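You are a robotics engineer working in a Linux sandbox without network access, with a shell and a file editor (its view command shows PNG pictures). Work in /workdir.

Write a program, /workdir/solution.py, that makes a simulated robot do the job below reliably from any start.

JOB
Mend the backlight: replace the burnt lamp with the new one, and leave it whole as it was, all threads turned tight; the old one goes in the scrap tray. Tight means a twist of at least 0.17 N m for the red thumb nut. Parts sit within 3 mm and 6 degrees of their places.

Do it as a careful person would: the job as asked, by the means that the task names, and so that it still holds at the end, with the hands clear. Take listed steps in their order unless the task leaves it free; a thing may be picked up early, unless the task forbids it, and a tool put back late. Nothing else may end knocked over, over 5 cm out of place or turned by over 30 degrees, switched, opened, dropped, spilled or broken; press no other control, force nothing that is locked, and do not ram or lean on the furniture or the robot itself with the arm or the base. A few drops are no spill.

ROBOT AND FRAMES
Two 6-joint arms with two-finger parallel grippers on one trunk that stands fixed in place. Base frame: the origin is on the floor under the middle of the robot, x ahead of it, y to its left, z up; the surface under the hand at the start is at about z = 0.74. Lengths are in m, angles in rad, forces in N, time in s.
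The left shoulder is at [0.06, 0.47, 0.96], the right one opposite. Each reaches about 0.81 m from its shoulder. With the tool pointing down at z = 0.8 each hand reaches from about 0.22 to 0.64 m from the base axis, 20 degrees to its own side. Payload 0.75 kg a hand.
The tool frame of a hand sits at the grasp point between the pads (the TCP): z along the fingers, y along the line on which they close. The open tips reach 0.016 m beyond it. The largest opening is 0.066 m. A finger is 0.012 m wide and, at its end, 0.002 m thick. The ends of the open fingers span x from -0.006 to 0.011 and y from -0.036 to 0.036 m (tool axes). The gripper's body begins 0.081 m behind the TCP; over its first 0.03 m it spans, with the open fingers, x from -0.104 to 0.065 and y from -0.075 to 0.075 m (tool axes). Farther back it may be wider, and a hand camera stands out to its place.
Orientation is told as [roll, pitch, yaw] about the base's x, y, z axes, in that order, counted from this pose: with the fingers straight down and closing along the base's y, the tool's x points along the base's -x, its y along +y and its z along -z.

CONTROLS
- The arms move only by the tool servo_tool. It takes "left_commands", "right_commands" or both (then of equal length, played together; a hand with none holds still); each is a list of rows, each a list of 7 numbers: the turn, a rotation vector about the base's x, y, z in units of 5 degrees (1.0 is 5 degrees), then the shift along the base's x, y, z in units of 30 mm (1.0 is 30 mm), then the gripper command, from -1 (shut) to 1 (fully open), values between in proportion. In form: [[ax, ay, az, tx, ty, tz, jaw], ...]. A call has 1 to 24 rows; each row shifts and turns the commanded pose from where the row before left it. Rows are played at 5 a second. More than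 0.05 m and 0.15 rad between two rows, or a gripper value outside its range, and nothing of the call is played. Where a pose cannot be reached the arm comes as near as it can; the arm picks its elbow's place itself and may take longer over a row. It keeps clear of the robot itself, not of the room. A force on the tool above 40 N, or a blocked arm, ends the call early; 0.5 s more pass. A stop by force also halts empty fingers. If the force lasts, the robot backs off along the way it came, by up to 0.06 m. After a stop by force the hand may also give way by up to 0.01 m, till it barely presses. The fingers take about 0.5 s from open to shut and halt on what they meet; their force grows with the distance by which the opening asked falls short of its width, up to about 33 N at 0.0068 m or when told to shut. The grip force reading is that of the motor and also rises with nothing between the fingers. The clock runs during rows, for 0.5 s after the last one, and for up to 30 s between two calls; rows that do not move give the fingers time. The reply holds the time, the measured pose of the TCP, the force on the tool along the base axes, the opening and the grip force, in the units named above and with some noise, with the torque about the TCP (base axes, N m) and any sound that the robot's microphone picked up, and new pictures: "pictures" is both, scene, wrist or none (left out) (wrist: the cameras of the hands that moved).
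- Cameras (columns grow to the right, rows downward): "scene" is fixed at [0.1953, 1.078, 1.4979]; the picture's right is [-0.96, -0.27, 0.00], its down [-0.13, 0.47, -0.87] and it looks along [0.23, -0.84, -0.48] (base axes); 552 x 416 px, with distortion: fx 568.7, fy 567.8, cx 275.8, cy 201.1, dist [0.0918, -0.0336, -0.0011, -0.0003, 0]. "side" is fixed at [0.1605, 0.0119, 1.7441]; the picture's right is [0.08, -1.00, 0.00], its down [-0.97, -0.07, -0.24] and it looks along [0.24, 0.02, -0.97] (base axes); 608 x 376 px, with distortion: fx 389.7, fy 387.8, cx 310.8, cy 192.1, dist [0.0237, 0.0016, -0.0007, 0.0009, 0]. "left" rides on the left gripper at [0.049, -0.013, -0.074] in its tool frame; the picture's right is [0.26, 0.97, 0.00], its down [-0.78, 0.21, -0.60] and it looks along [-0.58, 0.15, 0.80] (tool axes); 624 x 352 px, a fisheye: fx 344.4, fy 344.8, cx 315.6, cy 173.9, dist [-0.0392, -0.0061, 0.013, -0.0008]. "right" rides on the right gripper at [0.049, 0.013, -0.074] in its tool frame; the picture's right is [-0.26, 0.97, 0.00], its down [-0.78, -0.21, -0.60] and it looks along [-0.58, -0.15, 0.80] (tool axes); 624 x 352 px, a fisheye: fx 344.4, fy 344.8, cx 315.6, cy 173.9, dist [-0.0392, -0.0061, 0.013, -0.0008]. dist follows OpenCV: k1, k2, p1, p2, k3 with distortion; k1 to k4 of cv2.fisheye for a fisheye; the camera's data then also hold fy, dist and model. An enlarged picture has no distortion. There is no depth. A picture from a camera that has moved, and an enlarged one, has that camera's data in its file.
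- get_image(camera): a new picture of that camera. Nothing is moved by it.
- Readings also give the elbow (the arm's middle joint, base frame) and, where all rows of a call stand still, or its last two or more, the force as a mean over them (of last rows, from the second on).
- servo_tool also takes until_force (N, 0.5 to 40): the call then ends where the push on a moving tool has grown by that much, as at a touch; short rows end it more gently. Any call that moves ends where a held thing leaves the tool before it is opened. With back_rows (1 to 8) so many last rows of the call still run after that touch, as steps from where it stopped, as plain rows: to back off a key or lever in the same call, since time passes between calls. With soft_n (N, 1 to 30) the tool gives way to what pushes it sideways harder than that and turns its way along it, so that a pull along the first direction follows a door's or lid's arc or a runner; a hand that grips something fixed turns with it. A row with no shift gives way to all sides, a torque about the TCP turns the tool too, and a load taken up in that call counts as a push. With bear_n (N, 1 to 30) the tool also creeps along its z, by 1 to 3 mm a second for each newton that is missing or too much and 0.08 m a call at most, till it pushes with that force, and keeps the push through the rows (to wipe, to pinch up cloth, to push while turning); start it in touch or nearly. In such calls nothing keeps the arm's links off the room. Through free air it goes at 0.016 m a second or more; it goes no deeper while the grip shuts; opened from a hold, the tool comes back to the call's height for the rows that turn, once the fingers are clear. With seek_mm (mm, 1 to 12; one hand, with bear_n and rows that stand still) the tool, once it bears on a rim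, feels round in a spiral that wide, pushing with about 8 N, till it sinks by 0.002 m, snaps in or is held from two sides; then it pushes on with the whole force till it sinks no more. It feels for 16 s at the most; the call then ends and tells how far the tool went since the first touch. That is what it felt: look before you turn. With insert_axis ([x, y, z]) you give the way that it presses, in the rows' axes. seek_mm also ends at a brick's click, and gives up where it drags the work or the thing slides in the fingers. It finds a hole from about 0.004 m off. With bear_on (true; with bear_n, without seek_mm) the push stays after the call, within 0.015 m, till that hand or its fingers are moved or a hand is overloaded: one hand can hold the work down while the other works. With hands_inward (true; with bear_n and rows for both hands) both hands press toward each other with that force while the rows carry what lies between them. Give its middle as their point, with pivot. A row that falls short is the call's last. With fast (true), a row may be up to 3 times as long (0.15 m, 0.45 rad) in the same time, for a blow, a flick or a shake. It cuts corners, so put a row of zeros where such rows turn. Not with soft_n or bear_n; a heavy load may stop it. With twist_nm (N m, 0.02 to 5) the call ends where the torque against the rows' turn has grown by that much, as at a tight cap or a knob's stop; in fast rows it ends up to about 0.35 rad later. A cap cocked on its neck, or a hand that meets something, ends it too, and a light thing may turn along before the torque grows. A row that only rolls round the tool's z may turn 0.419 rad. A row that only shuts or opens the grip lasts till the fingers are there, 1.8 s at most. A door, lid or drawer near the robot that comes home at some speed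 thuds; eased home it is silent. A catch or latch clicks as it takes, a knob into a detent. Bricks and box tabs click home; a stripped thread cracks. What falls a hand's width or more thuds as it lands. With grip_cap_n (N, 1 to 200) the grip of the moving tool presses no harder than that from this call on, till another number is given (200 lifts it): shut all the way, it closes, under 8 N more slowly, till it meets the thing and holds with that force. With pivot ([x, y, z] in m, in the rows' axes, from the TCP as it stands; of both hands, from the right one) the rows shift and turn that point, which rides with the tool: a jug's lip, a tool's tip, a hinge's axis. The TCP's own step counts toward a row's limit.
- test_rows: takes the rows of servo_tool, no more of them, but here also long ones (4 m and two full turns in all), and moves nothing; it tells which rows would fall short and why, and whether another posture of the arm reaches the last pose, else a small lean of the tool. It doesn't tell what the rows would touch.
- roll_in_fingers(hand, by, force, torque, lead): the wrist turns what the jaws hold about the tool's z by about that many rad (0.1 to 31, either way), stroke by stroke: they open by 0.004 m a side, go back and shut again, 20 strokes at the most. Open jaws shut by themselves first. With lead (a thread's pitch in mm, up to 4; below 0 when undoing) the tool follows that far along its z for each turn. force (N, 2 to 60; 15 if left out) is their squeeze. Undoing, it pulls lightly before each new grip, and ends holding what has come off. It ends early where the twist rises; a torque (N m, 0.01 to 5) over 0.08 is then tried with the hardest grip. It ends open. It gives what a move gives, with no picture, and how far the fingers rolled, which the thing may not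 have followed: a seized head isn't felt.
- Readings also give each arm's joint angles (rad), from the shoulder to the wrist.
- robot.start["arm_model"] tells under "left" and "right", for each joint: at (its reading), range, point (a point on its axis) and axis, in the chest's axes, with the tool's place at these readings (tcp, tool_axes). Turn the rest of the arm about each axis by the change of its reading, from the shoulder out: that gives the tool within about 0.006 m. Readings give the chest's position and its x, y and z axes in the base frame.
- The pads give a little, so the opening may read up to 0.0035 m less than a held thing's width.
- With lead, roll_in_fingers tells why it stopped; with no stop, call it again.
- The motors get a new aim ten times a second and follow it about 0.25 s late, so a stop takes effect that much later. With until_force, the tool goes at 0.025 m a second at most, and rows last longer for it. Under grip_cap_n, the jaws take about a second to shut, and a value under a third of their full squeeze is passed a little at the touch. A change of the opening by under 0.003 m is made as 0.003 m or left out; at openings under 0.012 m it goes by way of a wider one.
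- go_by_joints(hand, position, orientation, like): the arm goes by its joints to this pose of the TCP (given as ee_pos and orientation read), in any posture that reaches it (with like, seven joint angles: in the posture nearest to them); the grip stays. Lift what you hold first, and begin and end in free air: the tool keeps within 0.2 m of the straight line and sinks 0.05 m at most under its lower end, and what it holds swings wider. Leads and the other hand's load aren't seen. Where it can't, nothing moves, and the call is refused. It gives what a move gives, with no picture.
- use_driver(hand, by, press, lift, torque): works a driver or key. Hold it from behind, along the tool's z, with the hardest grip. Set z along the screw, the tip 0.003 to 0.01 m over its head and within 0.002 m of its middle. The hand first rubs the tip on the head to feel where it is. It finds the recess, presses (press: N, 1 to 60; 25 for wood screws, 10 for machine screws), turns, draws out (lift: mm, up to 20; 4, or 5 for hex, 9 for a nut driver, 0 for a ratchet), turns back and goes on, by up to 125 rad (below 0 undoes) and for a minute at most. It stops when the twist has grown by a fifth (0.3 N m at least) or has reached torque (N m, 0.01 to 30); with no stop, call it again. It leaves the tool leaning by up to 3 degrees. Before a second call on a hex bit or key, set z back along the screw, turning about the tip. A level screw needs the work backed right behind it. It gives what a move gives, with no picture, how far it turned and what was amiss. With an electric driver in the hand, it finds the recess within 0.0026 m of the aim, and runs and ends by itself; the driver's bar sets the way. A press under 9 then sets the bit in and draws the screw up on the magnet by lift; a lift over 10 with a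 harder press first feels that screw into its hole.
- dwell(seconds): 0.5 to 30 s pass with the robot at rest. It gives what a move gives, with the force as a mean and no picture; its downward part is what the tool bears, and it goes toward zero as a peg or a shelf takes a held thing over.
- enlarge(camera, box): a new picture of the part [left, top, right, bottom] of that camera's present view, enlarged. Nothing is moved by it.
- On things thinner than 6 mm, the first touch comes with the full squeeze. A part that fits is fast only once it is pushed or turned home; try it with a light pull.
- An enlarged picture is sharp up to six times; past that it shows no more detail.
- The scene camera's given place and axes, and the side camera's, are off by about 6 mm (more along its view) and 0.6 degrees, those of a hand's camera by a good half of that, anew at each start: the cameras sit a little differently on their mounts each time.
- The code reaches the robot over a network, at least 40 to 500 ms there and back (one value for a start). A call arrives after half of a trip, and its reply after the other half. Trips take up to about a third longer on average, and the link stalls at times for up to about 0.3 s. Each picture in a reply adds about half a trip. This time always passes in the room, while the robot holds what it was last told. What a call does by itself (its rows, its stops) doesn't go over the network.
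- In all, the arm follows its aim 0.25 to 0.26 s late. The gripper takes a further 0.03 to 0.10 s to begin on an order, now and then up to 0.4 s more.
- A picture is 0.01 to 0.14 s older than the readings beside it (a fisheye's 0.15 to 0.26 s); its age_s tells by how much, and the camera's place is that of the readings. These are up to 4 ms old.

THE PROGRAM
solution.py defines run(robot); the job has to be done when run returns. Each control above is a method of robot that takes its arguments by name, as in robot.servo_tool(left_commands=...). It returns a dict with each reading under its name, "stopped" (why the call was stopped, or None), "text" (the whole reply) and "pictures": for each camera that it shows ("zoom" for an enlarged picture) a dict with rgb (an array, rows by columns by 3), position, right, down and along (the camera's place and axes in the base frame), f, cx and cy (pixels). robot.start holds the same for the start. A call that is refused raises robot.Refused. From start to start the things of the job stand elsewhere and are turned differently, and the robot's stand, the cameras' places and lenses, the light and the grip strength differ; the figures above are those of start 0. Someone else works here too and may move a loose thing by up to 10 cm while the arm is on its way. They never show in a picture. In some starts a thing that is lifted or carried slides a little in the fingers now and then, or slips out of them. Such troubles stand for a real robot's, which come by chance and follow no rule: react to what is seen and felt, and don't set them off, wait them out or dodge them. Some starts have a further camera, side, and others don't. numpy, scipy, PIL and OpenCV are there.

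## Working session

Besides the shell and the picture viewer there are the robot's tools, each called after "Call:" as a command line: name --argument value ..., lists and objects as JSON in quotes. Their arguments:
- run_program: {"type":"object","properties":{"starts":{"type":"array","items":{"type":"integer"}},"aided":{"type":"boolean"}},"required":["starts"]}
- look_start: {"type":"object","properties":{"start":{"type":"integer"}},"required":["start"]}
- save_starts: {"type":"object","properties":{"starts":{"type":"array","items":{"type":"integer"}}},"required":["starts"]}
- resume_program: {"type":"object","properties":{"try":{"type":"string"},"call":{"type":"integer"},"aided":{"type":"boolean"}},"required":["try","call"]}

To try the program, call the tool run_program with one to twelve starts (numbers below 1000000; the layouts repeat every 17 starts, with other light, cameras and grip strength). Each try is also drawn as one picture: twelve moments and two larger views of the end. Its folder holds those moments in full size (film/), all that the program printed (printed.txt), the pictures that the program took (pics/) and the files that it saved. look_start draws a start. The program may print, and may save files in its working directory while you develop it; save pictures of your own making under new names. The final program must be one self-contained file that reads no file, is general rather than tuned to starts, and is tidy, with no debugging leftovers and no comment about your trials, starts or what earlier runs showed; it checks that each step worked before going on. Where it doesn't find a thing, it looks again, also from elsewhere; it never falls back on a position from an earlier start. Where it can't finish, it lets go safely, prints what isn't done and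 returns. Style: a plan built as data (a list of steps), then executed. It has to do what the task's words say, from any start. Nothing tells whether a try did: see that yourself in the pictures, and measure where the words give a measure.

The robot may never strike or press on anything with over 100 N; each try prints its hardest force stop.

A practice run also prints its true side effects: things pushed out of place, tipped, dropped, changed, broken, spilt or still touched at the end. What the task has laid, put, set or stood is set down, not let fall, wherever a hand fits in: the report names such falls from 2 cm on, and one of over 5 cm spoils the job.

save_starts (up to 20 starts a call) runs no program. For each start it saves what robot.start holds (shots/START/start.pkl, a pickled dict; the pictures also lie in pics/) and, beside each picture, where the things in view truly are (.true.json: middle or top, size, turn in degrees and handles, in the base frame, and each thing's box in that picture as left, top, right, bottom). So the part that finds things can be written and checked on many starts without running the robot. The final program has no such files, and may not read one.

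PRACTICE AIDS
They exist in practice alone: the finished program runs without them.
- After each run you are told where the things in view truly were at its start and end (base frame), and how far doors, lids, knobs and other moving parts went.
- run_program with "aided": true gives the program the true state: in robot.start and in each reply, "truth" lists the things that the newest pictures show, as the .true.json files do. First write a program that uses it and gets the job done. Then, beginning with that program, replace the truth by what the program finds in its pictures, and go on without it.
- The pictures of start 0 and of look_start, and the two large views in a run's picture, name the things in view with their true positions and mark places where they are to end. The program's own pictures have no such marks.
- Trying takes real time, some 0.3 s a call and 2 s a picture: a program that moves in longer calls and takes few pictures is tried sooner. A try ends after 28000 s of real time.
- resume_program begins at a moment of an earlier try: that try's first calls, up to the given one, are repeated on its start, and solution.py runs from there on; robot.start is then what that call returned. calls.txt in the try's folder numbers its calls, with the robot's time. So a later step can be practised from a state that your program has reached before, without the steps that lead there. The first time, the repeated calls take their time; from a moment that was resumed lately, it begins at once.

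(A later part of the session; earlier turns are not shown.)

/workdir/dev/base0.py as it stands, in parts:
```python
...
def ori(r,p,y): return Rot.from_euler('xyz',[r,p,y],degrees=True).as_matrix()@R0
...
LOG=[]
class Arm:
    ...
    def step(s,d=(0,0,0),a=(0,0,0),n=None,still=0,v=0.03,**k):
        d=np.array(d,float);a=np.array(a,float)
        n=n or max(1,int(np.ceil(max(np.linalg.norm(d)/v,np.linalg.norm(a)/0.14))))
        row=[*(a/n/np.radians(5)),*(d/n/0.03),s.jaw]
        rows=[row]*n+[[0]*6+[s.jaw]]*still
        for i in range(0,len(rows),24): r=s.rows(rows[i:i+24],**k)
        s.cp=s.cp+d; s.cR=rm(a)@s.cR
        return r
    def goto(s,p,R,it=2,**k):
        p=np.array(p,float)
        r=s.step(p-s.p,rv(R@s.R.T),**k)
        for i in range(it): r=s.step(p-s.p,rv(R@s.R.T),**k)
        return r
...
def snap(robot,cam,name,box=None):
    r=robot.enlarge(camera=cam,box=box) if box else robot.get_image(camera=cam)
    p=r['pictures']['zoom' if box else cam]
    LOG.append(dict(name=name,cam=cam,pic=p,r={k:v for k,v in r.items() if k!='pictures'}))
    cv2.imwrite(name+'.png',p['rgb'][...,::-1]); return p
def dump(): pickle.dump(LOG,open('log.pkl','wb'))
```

View /workdir/view/m.png

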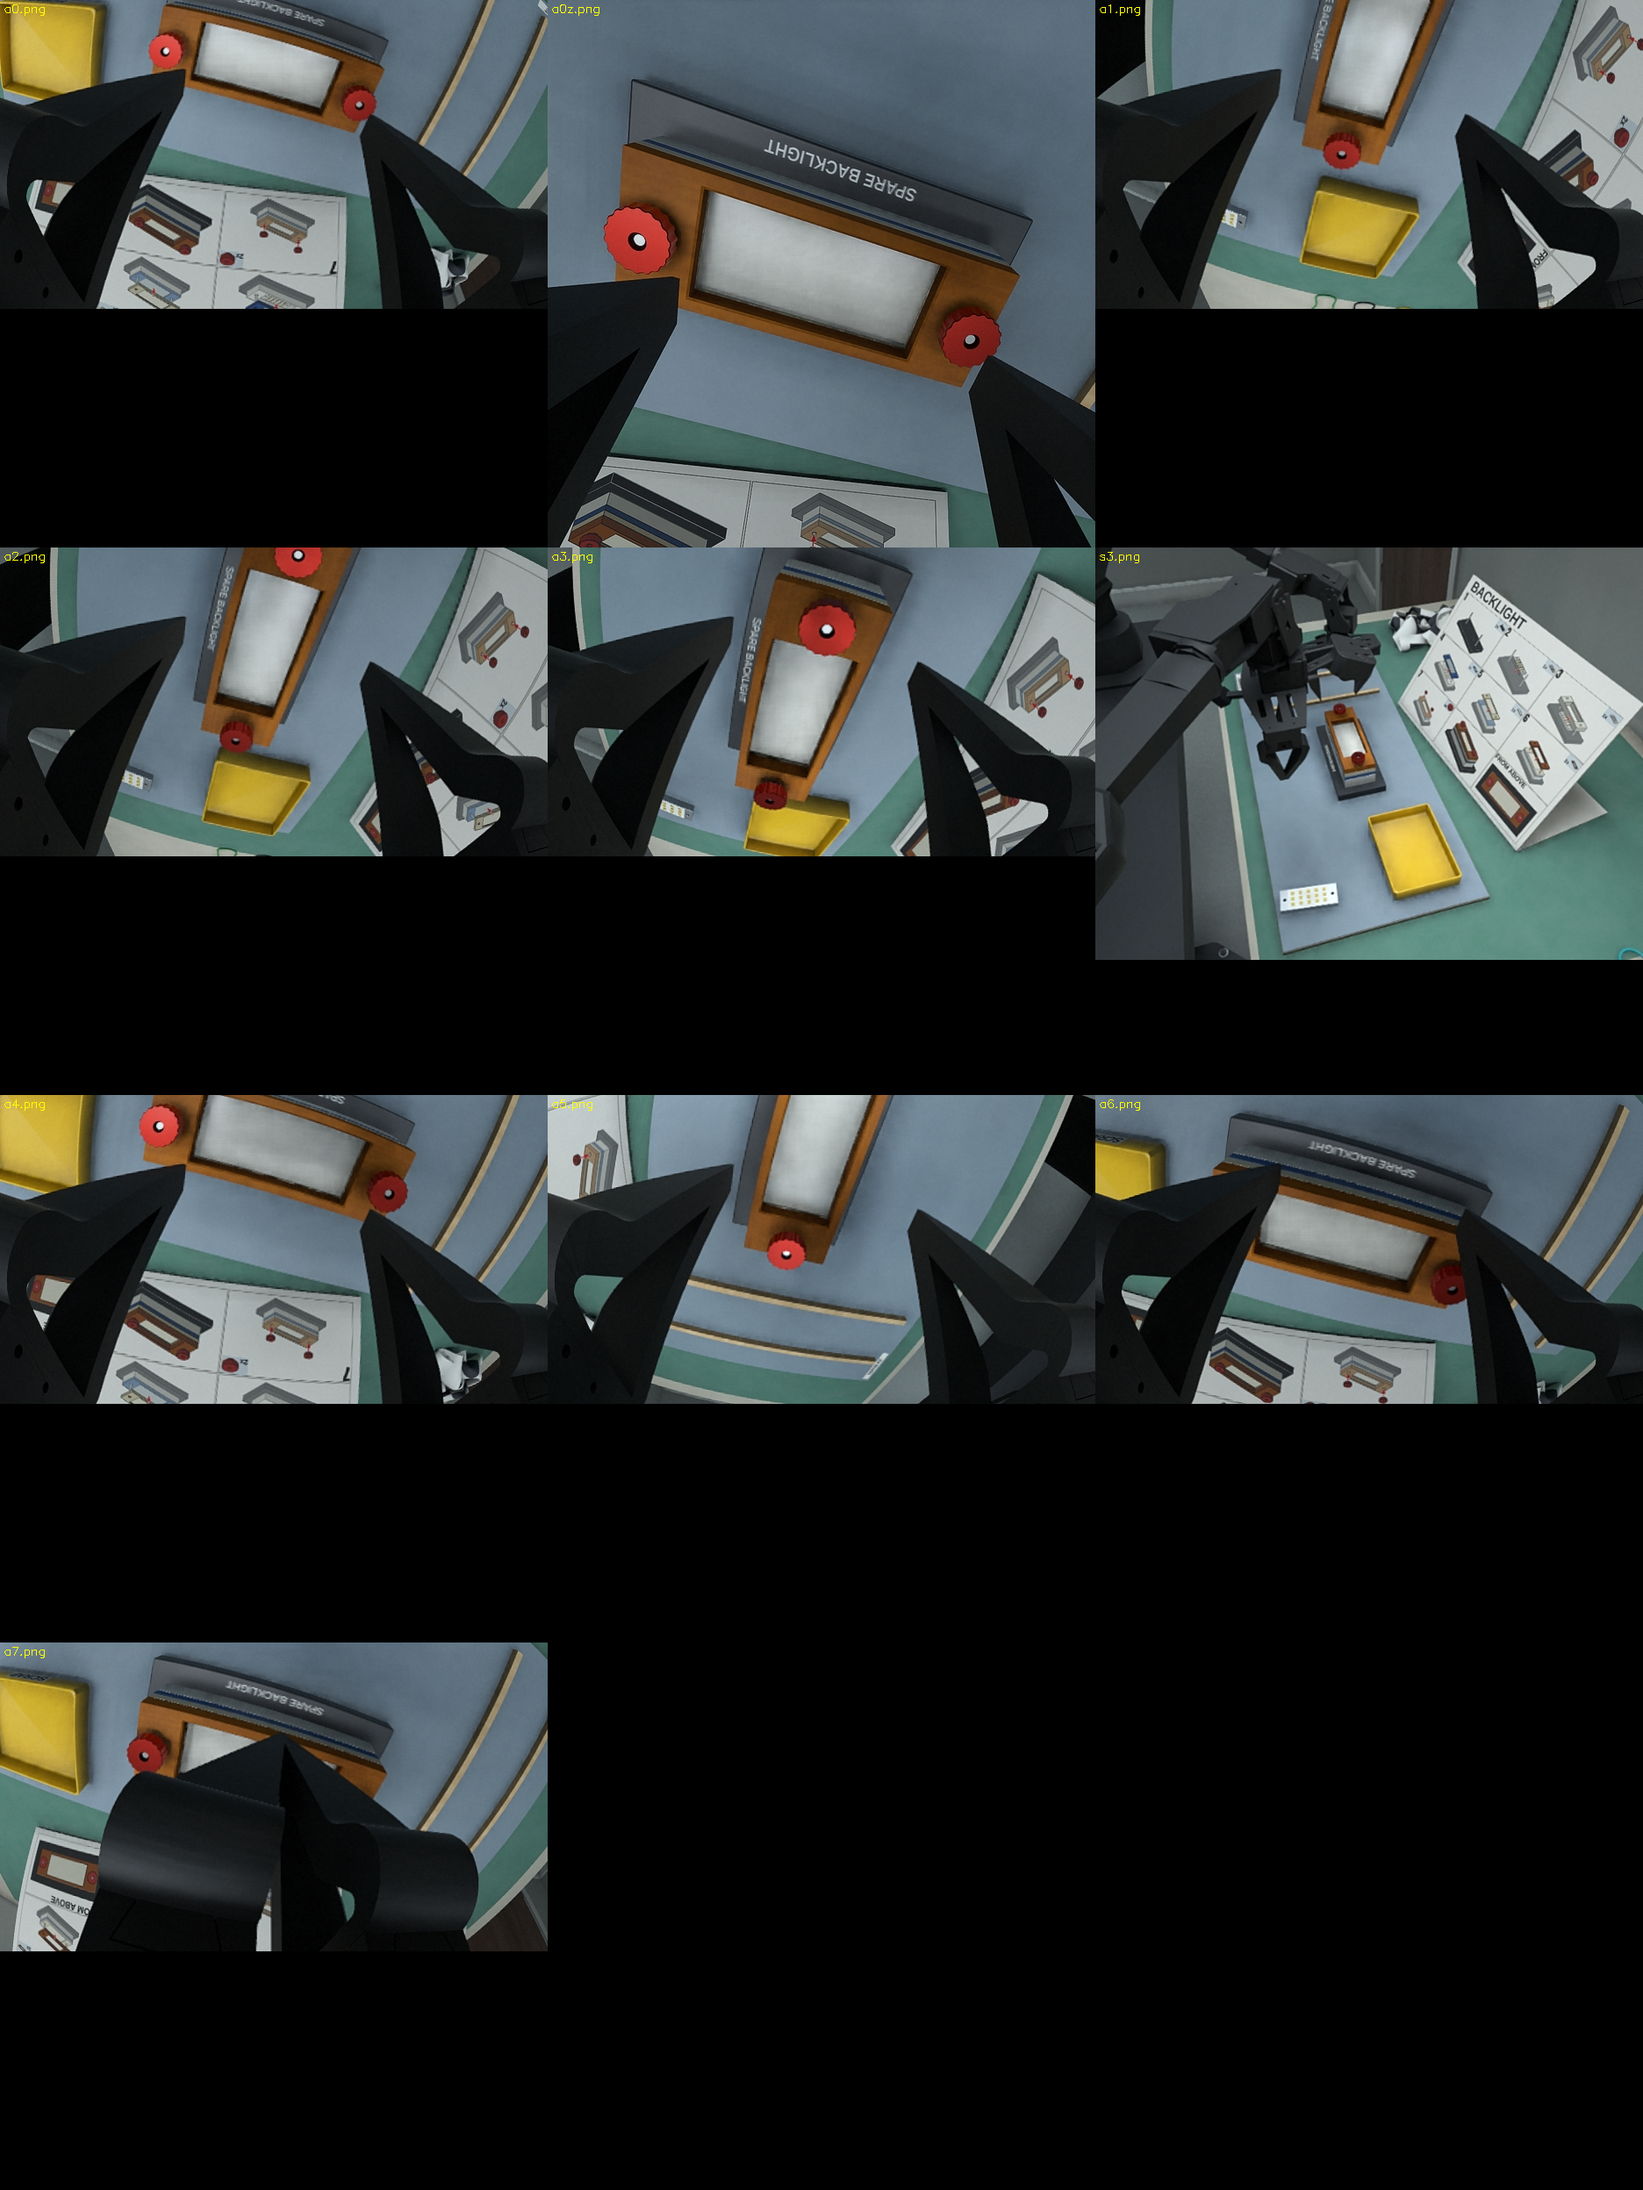

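```bash
cd /workdir && sed -i 's/    ims=\[np.pad(i,((0,h-i.shape\[0\]),(0,w-i.shape\[1\]),(0,0))) for i in ims\]/    pass/' mont.py && cat > mont.py <<'E'
import cv2, numpy as np, sys
def mont(files, out, cols=3, w=624, labels=None):
    ims=[]
    for k,f in enumerate(files):
        im=cv2.imread(f) if isinstance(f,str) else f.copy()
        if im is None: im=np.zeros((100,624,3),np.uint8)
        s=w/im.shape[1]
        im=cv2.resize(im,(w,int(im.shape[0]*s)),interpolation=cv2.INTER_AREA if s<1 else cv2.INTER_CUBIC)
        lab=labels[k] if labels else ('/'.join(f.split('/')[-3:]) if isinstance(f,str) else str(k))
        cv2.putText(im,lab,(4,14),0,0.45,(0,255,255),1)
        ims.append(im)
    rows=[]
    for i in range(0,len(ims),cols):
        r=ims[i:i+cols]; h=max(a.shape[0] for a in r)
        r=np.hstack([np.pad(a,((0,h-a.shape[0]),(0,0),(0,0))) for a in r])
        rows.append(np.pad(r,((0,0),(0,w*min(cols,len(ims))-r.shape[1]),(0,0))))
    cv2.imwrite(out,np.vstack(rows))
if __name__=='__main__':
    mont(sys.argv[4:],sys.argv[1],int(sys.argv[2]),int(sys.argv[3]))
E
cat > dev/e2.py <<'E'
def run(robot):
    L=Arm(robot,'left'); Rr=Arm(robot,'right')
    c=np.array([0.475,0.14,0.812])
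    def look(A,name,box=[130,20,490,230]):
        r=A.step(still=2); p=snap(robot,A.side,name,box); LOG[-1]['arm']={k:v for k,v in r.items() if k!='pictures'}; LOG[-1]['cp']=A.cp.copy(); LOG[-1]['cR']=A.cR.copy()
    Rr.goto([0.33,-0.25,0.98],ori(0,0,0),it=0)
    k=0
    def pose(A,p,o,it=1):
        nonlocal k
        A.goto(c+p,ori(*o),it=it); look(A,'b%02d'%k); k+=1
    pose(L,[-0.02,0,0.10],(0,0,0))
    for box in ([0,0,624,352],[100,0,524,352],[200,0,400,100],[280,60,340,120],[200,100,400,352]):
        p=snap(robot,'left','box%d_%d'%(box[0],box[1]),box); print(box,p['rgb'].shape,p['f'],p['cx'],p['cy'],p['along'])
    for w in (1,0.7,0.3,0,-0.3,-0.7,-1,1):
        L.jaw=w; L.step(still=3); look(L,'f%02d'%k,[160,0,470,300]); k+=1
    for d in ([0.01,0,0],[-0.01,0,0],[-0.01,0,0],[0.01,0,0],[0,0.01,0],[0,-0.01,0],[0,-0.01,0],[0,0.01,0],[0,0,0.01],[0,0,-0.01],[0,0,-0.01],[0,0,0.01]):
        L.step(d); look(L,'b%02d'%k); k+=1
    for a in np.radians([[4,0,0],[-4,0,0],[-4,0,0],[4,0,0],[0,4,0],[0,-4,0],[0,-4,0],[0,4,0],[0,0,4],[0,0,-4],[0,0,-4],[0,0,4]]):
        L.step(a=a); look(L,'b%02d'%k); k+=1
    for yaw in (-30,-60,-90,-120,-150,-90,-30,30,60,90,60,0):
        pose(L,[0,0,0.10],(0,0,yaw))
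    pose(L,[0,0.068,0.06],(0,0,-90))
    pose(L,[0,-0.068,0.06],(0,0,60))
    pose(L,[0,0,0.09],(-20,0,-90))
    pose(L,[0,0,0.09],(-20,0,90))
    pose(L,[-0.10,0,0.12],(0,0,0))
    pose(L,[-0.10,0,0.06],(0,-20,0))
    pose(L,[0,0.14,0.12],(0,0,-90))
    pose(L,[-0.02,0,0.2],(0,0,0))
    pose(L,[-0.02,0,0.10],(0,0,0))
    dump()
E
cat dev/base0.py dev/e2.py > solution.py
```

```text
(no output)
```

Call:
run_program --starts '[2,19]'

```text
start 2: the program ran to its end; ended at 174 s after 190 calls; force stops 0; side effects: none; picture: runs/005_start2/film.png
truly, at the start (base frame, m): new lamp middle [0.342, -0.13, 0.753], turned -7.0 degrees; white reflector middle [0.475, 0.14, 0.774], turned -90.0 degrees; blue diffuser frame middle [0.475, 0.14, 0.788], turned -90.0 degrees; opal pane middle [0.475, 0.14, 0.796], turned -90.0 degrees; wooden field frame middle [0.475, 0.14, 0.806], turned -90.0 degrees; red thumb nut middle [0.475, 0.208, 0.819], turned -90.0 degrees; red thumb nut middle [0.475, 0.072, 0.819], turned -90.0 degrees; scrap tray top [0.52, -0.095, 0.752], turned 90.0 degrees; backlight base middle [0.475, 0.14, 0.786], turned -90.0 degrees; repair kit board middle [0.45, 0.14, 0.748], turned -90.0 degrees; scrap tray middle [0.52, -0.095, 0.76], turned -90.0 degrees; backlight leaflet middle [0.748, 0.089, 0.873], turned -81.0 degrees
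truly, at the end (base frame, m): new lamp middle [0.342, -0.13, 0.753], turned -7.0 degrees; white reflector middle [0.475, 0.14, 0.774], turned -90.0 degrees; blue diffuser frame middle [0.475, 0.14, 0.788], turned -90.0 degrees; opal pane middle [0.475, 0.14, 0.796], turned -90.0 degrees; wooden field frame middle [0.475, 0.14, 0.806], turned -90.0 degrees; red thumb nut middle [0.475, 0.208, 0.819], turned -90.0 degrees; red thumb nut middle [0.475, 0.072, 0.819], turned -90.0 degrees; scrap tray top [0.52, -0.095, 0.752], turned 90.0 degrees; backlight base middle [0.475, 0.14, 0.786], turned -90.0 degrees; repair kit board middle [0.45, 0.14, 0.748], turned -90.0 degrees; scrap tray middle [0.52, -0.095, 0.76], turned -90.0 degrees; backlight leaflet middle [0.748, 0.089, 0.873], turned -81.0 degrees
[0, 0, 624, 352] (624, 624, 3) 191.6 319.9 308.9 [ 0.5808  0.1483 -0.8005]
[100, 0, 524, 352] (624, 624, 3) 376.5 319.4 307.8 [ 0.5808  0.1483 -0.8005]
[200, 0, 400, 100] (624, 624, 3) 931.1 364.2 687.1 [ 0.5808  0.1483 -0.8004]
[280, 60, 340, 120] (624, 624, 3) 2327.8 351.3 897.9 [ 0.5808  0.1483 -0.8004]
[200, 100, 400, 352] (624, 624, 3) 748.5 354.1 170.4 [ 0.5809  0.1482 -0.8004]

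start 19: the program ran to its end; ended at 175 s after 190 calls; force stops 0; side effects: none; picture: runs/005_start19/film.png
truly, at the start (base frame, m): new lamp middle [0.342, -0.13, 0.753], turned -7.0 degrees; white reflector middle [0.475, 0.14, 0.774], turned -90.0 degrees; blue diffuser frame middle [0.475, 0.14, 0.788], turned -90.0 degrees; opal pane middle [0.475, 0.14, 0.796], turned -90.0 degrees; wooden field frame middle [0.475, 0.14, 0.806], turned -90.0 degrees; red thumb nut middle [0.475, 0.208, 0.819], turned -90.0 degrees; red thumb nut middle [0.475, 0.072, 0.819], turned -90.0 degrees; scrap tray top [0.52, -0.095, 0.752], turned 90.0 degrees; backlight base middle [0.475, 0.14, 0.786], turned -90.0 degrees; repair kit board middle [0.45, 0.14, 0.748], turned -90.0 degrees; scrap tray middle [0.52, -0.095, 0.76], turned -90.0 degrees; backlight leaflet middle [0.748, 0.089, 0.873], turned -81.0 degrees
truly, at the end (base frame, m): new lamp middle [0.342, -0.13, 0.753], turned -7.0 degrees; white reflector middle [0.475, 0.14, 0.774], turned -90.0 degrees; blue diffuser frame middle [0.475, 0.14, 0.788], turned -90.0 degrees; opal pane middle [0.475, 0.14, 0.796], turned -90.0 degrees; wooden field frame middle [0.475, 0.14, 0.806], turned -90.0 degrees; red thumb nut middle [0.475, 0.208, 0.819], turned -90.0 degrees; red thumb nut middle [0.475, 0.072, 0.819], turned -90.0 degrees; scrap tray top [0.52, -0.095, 0.752], turned 90.0 degrees; backlight base middle [0.475, 0.14, 0.786], turned -90.0 degrees; repair kit board middle [0.45, 0.14, 0.748], turned -90.0 degrees; scrap tray middle [0.52, -0.095, 0.76], turned -90.0 degrees; backlight leaflet middle [0.748, 0.089, 0.873], turned -81.0 degrees
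[0, 0, 624, 352] (624, 624, 3) 191.6 319.9 308.9 [ 0.5823  0.1503 -0.799 ]
[100, 0, 524, 352] (624, 624, 3) 376.5 319.4 307.8 [ 0.5823  0.1503 -0.799 ]
[200, 0, 400, 100] (624, 624, 3) 931.1 364.2 687.1 [ 0.5823  0.1503 -0.799 ]
[280, 60, 340, 120] (624, 624, 3) 2327.8 351.3 897.9 [ 0.5823  0.1503 -0.799 ]
[200, 100, 400, 352] (624, 624, 3) 748.5 354.1 170.4 [ 0.5823  0.1503 -0.799 ]
```

```bash
cd /workdir; cd runs/005_start19; ls | head -80 | tr '\n' ' '; python3 ../../mont.py ../../view/m.png 3 624 b00.png box100_0.png box280_60.png f01.png f04.png f07.png b35.png b45.png b46.png
```

```text
b00.png b09.png b10.png b11.png b12.png b13.png b14.png b15.png b16.png b17.png b18.png b19.png b20.png b21.png b22.png b23.png b24.png b25.png b26.png b27.png b28.png b29.png b30.png b31.png b32.png b33.png b34.png b35.png b36.png b37.png b38.png b39.png b40.png b41.png b42.png b43.png b44.png b45.png b46.png b47.png b48.png b49.png b50.png b51.png b52.png b53.png box0_0.png box100_0.png box200_0.png box200_100.png box280_60.png calls.txt f01.png f02.png f03.png f04.png f05.png f06.png f07.png f08.png film film.png log.pkl pics printed.txt solution.py 
```

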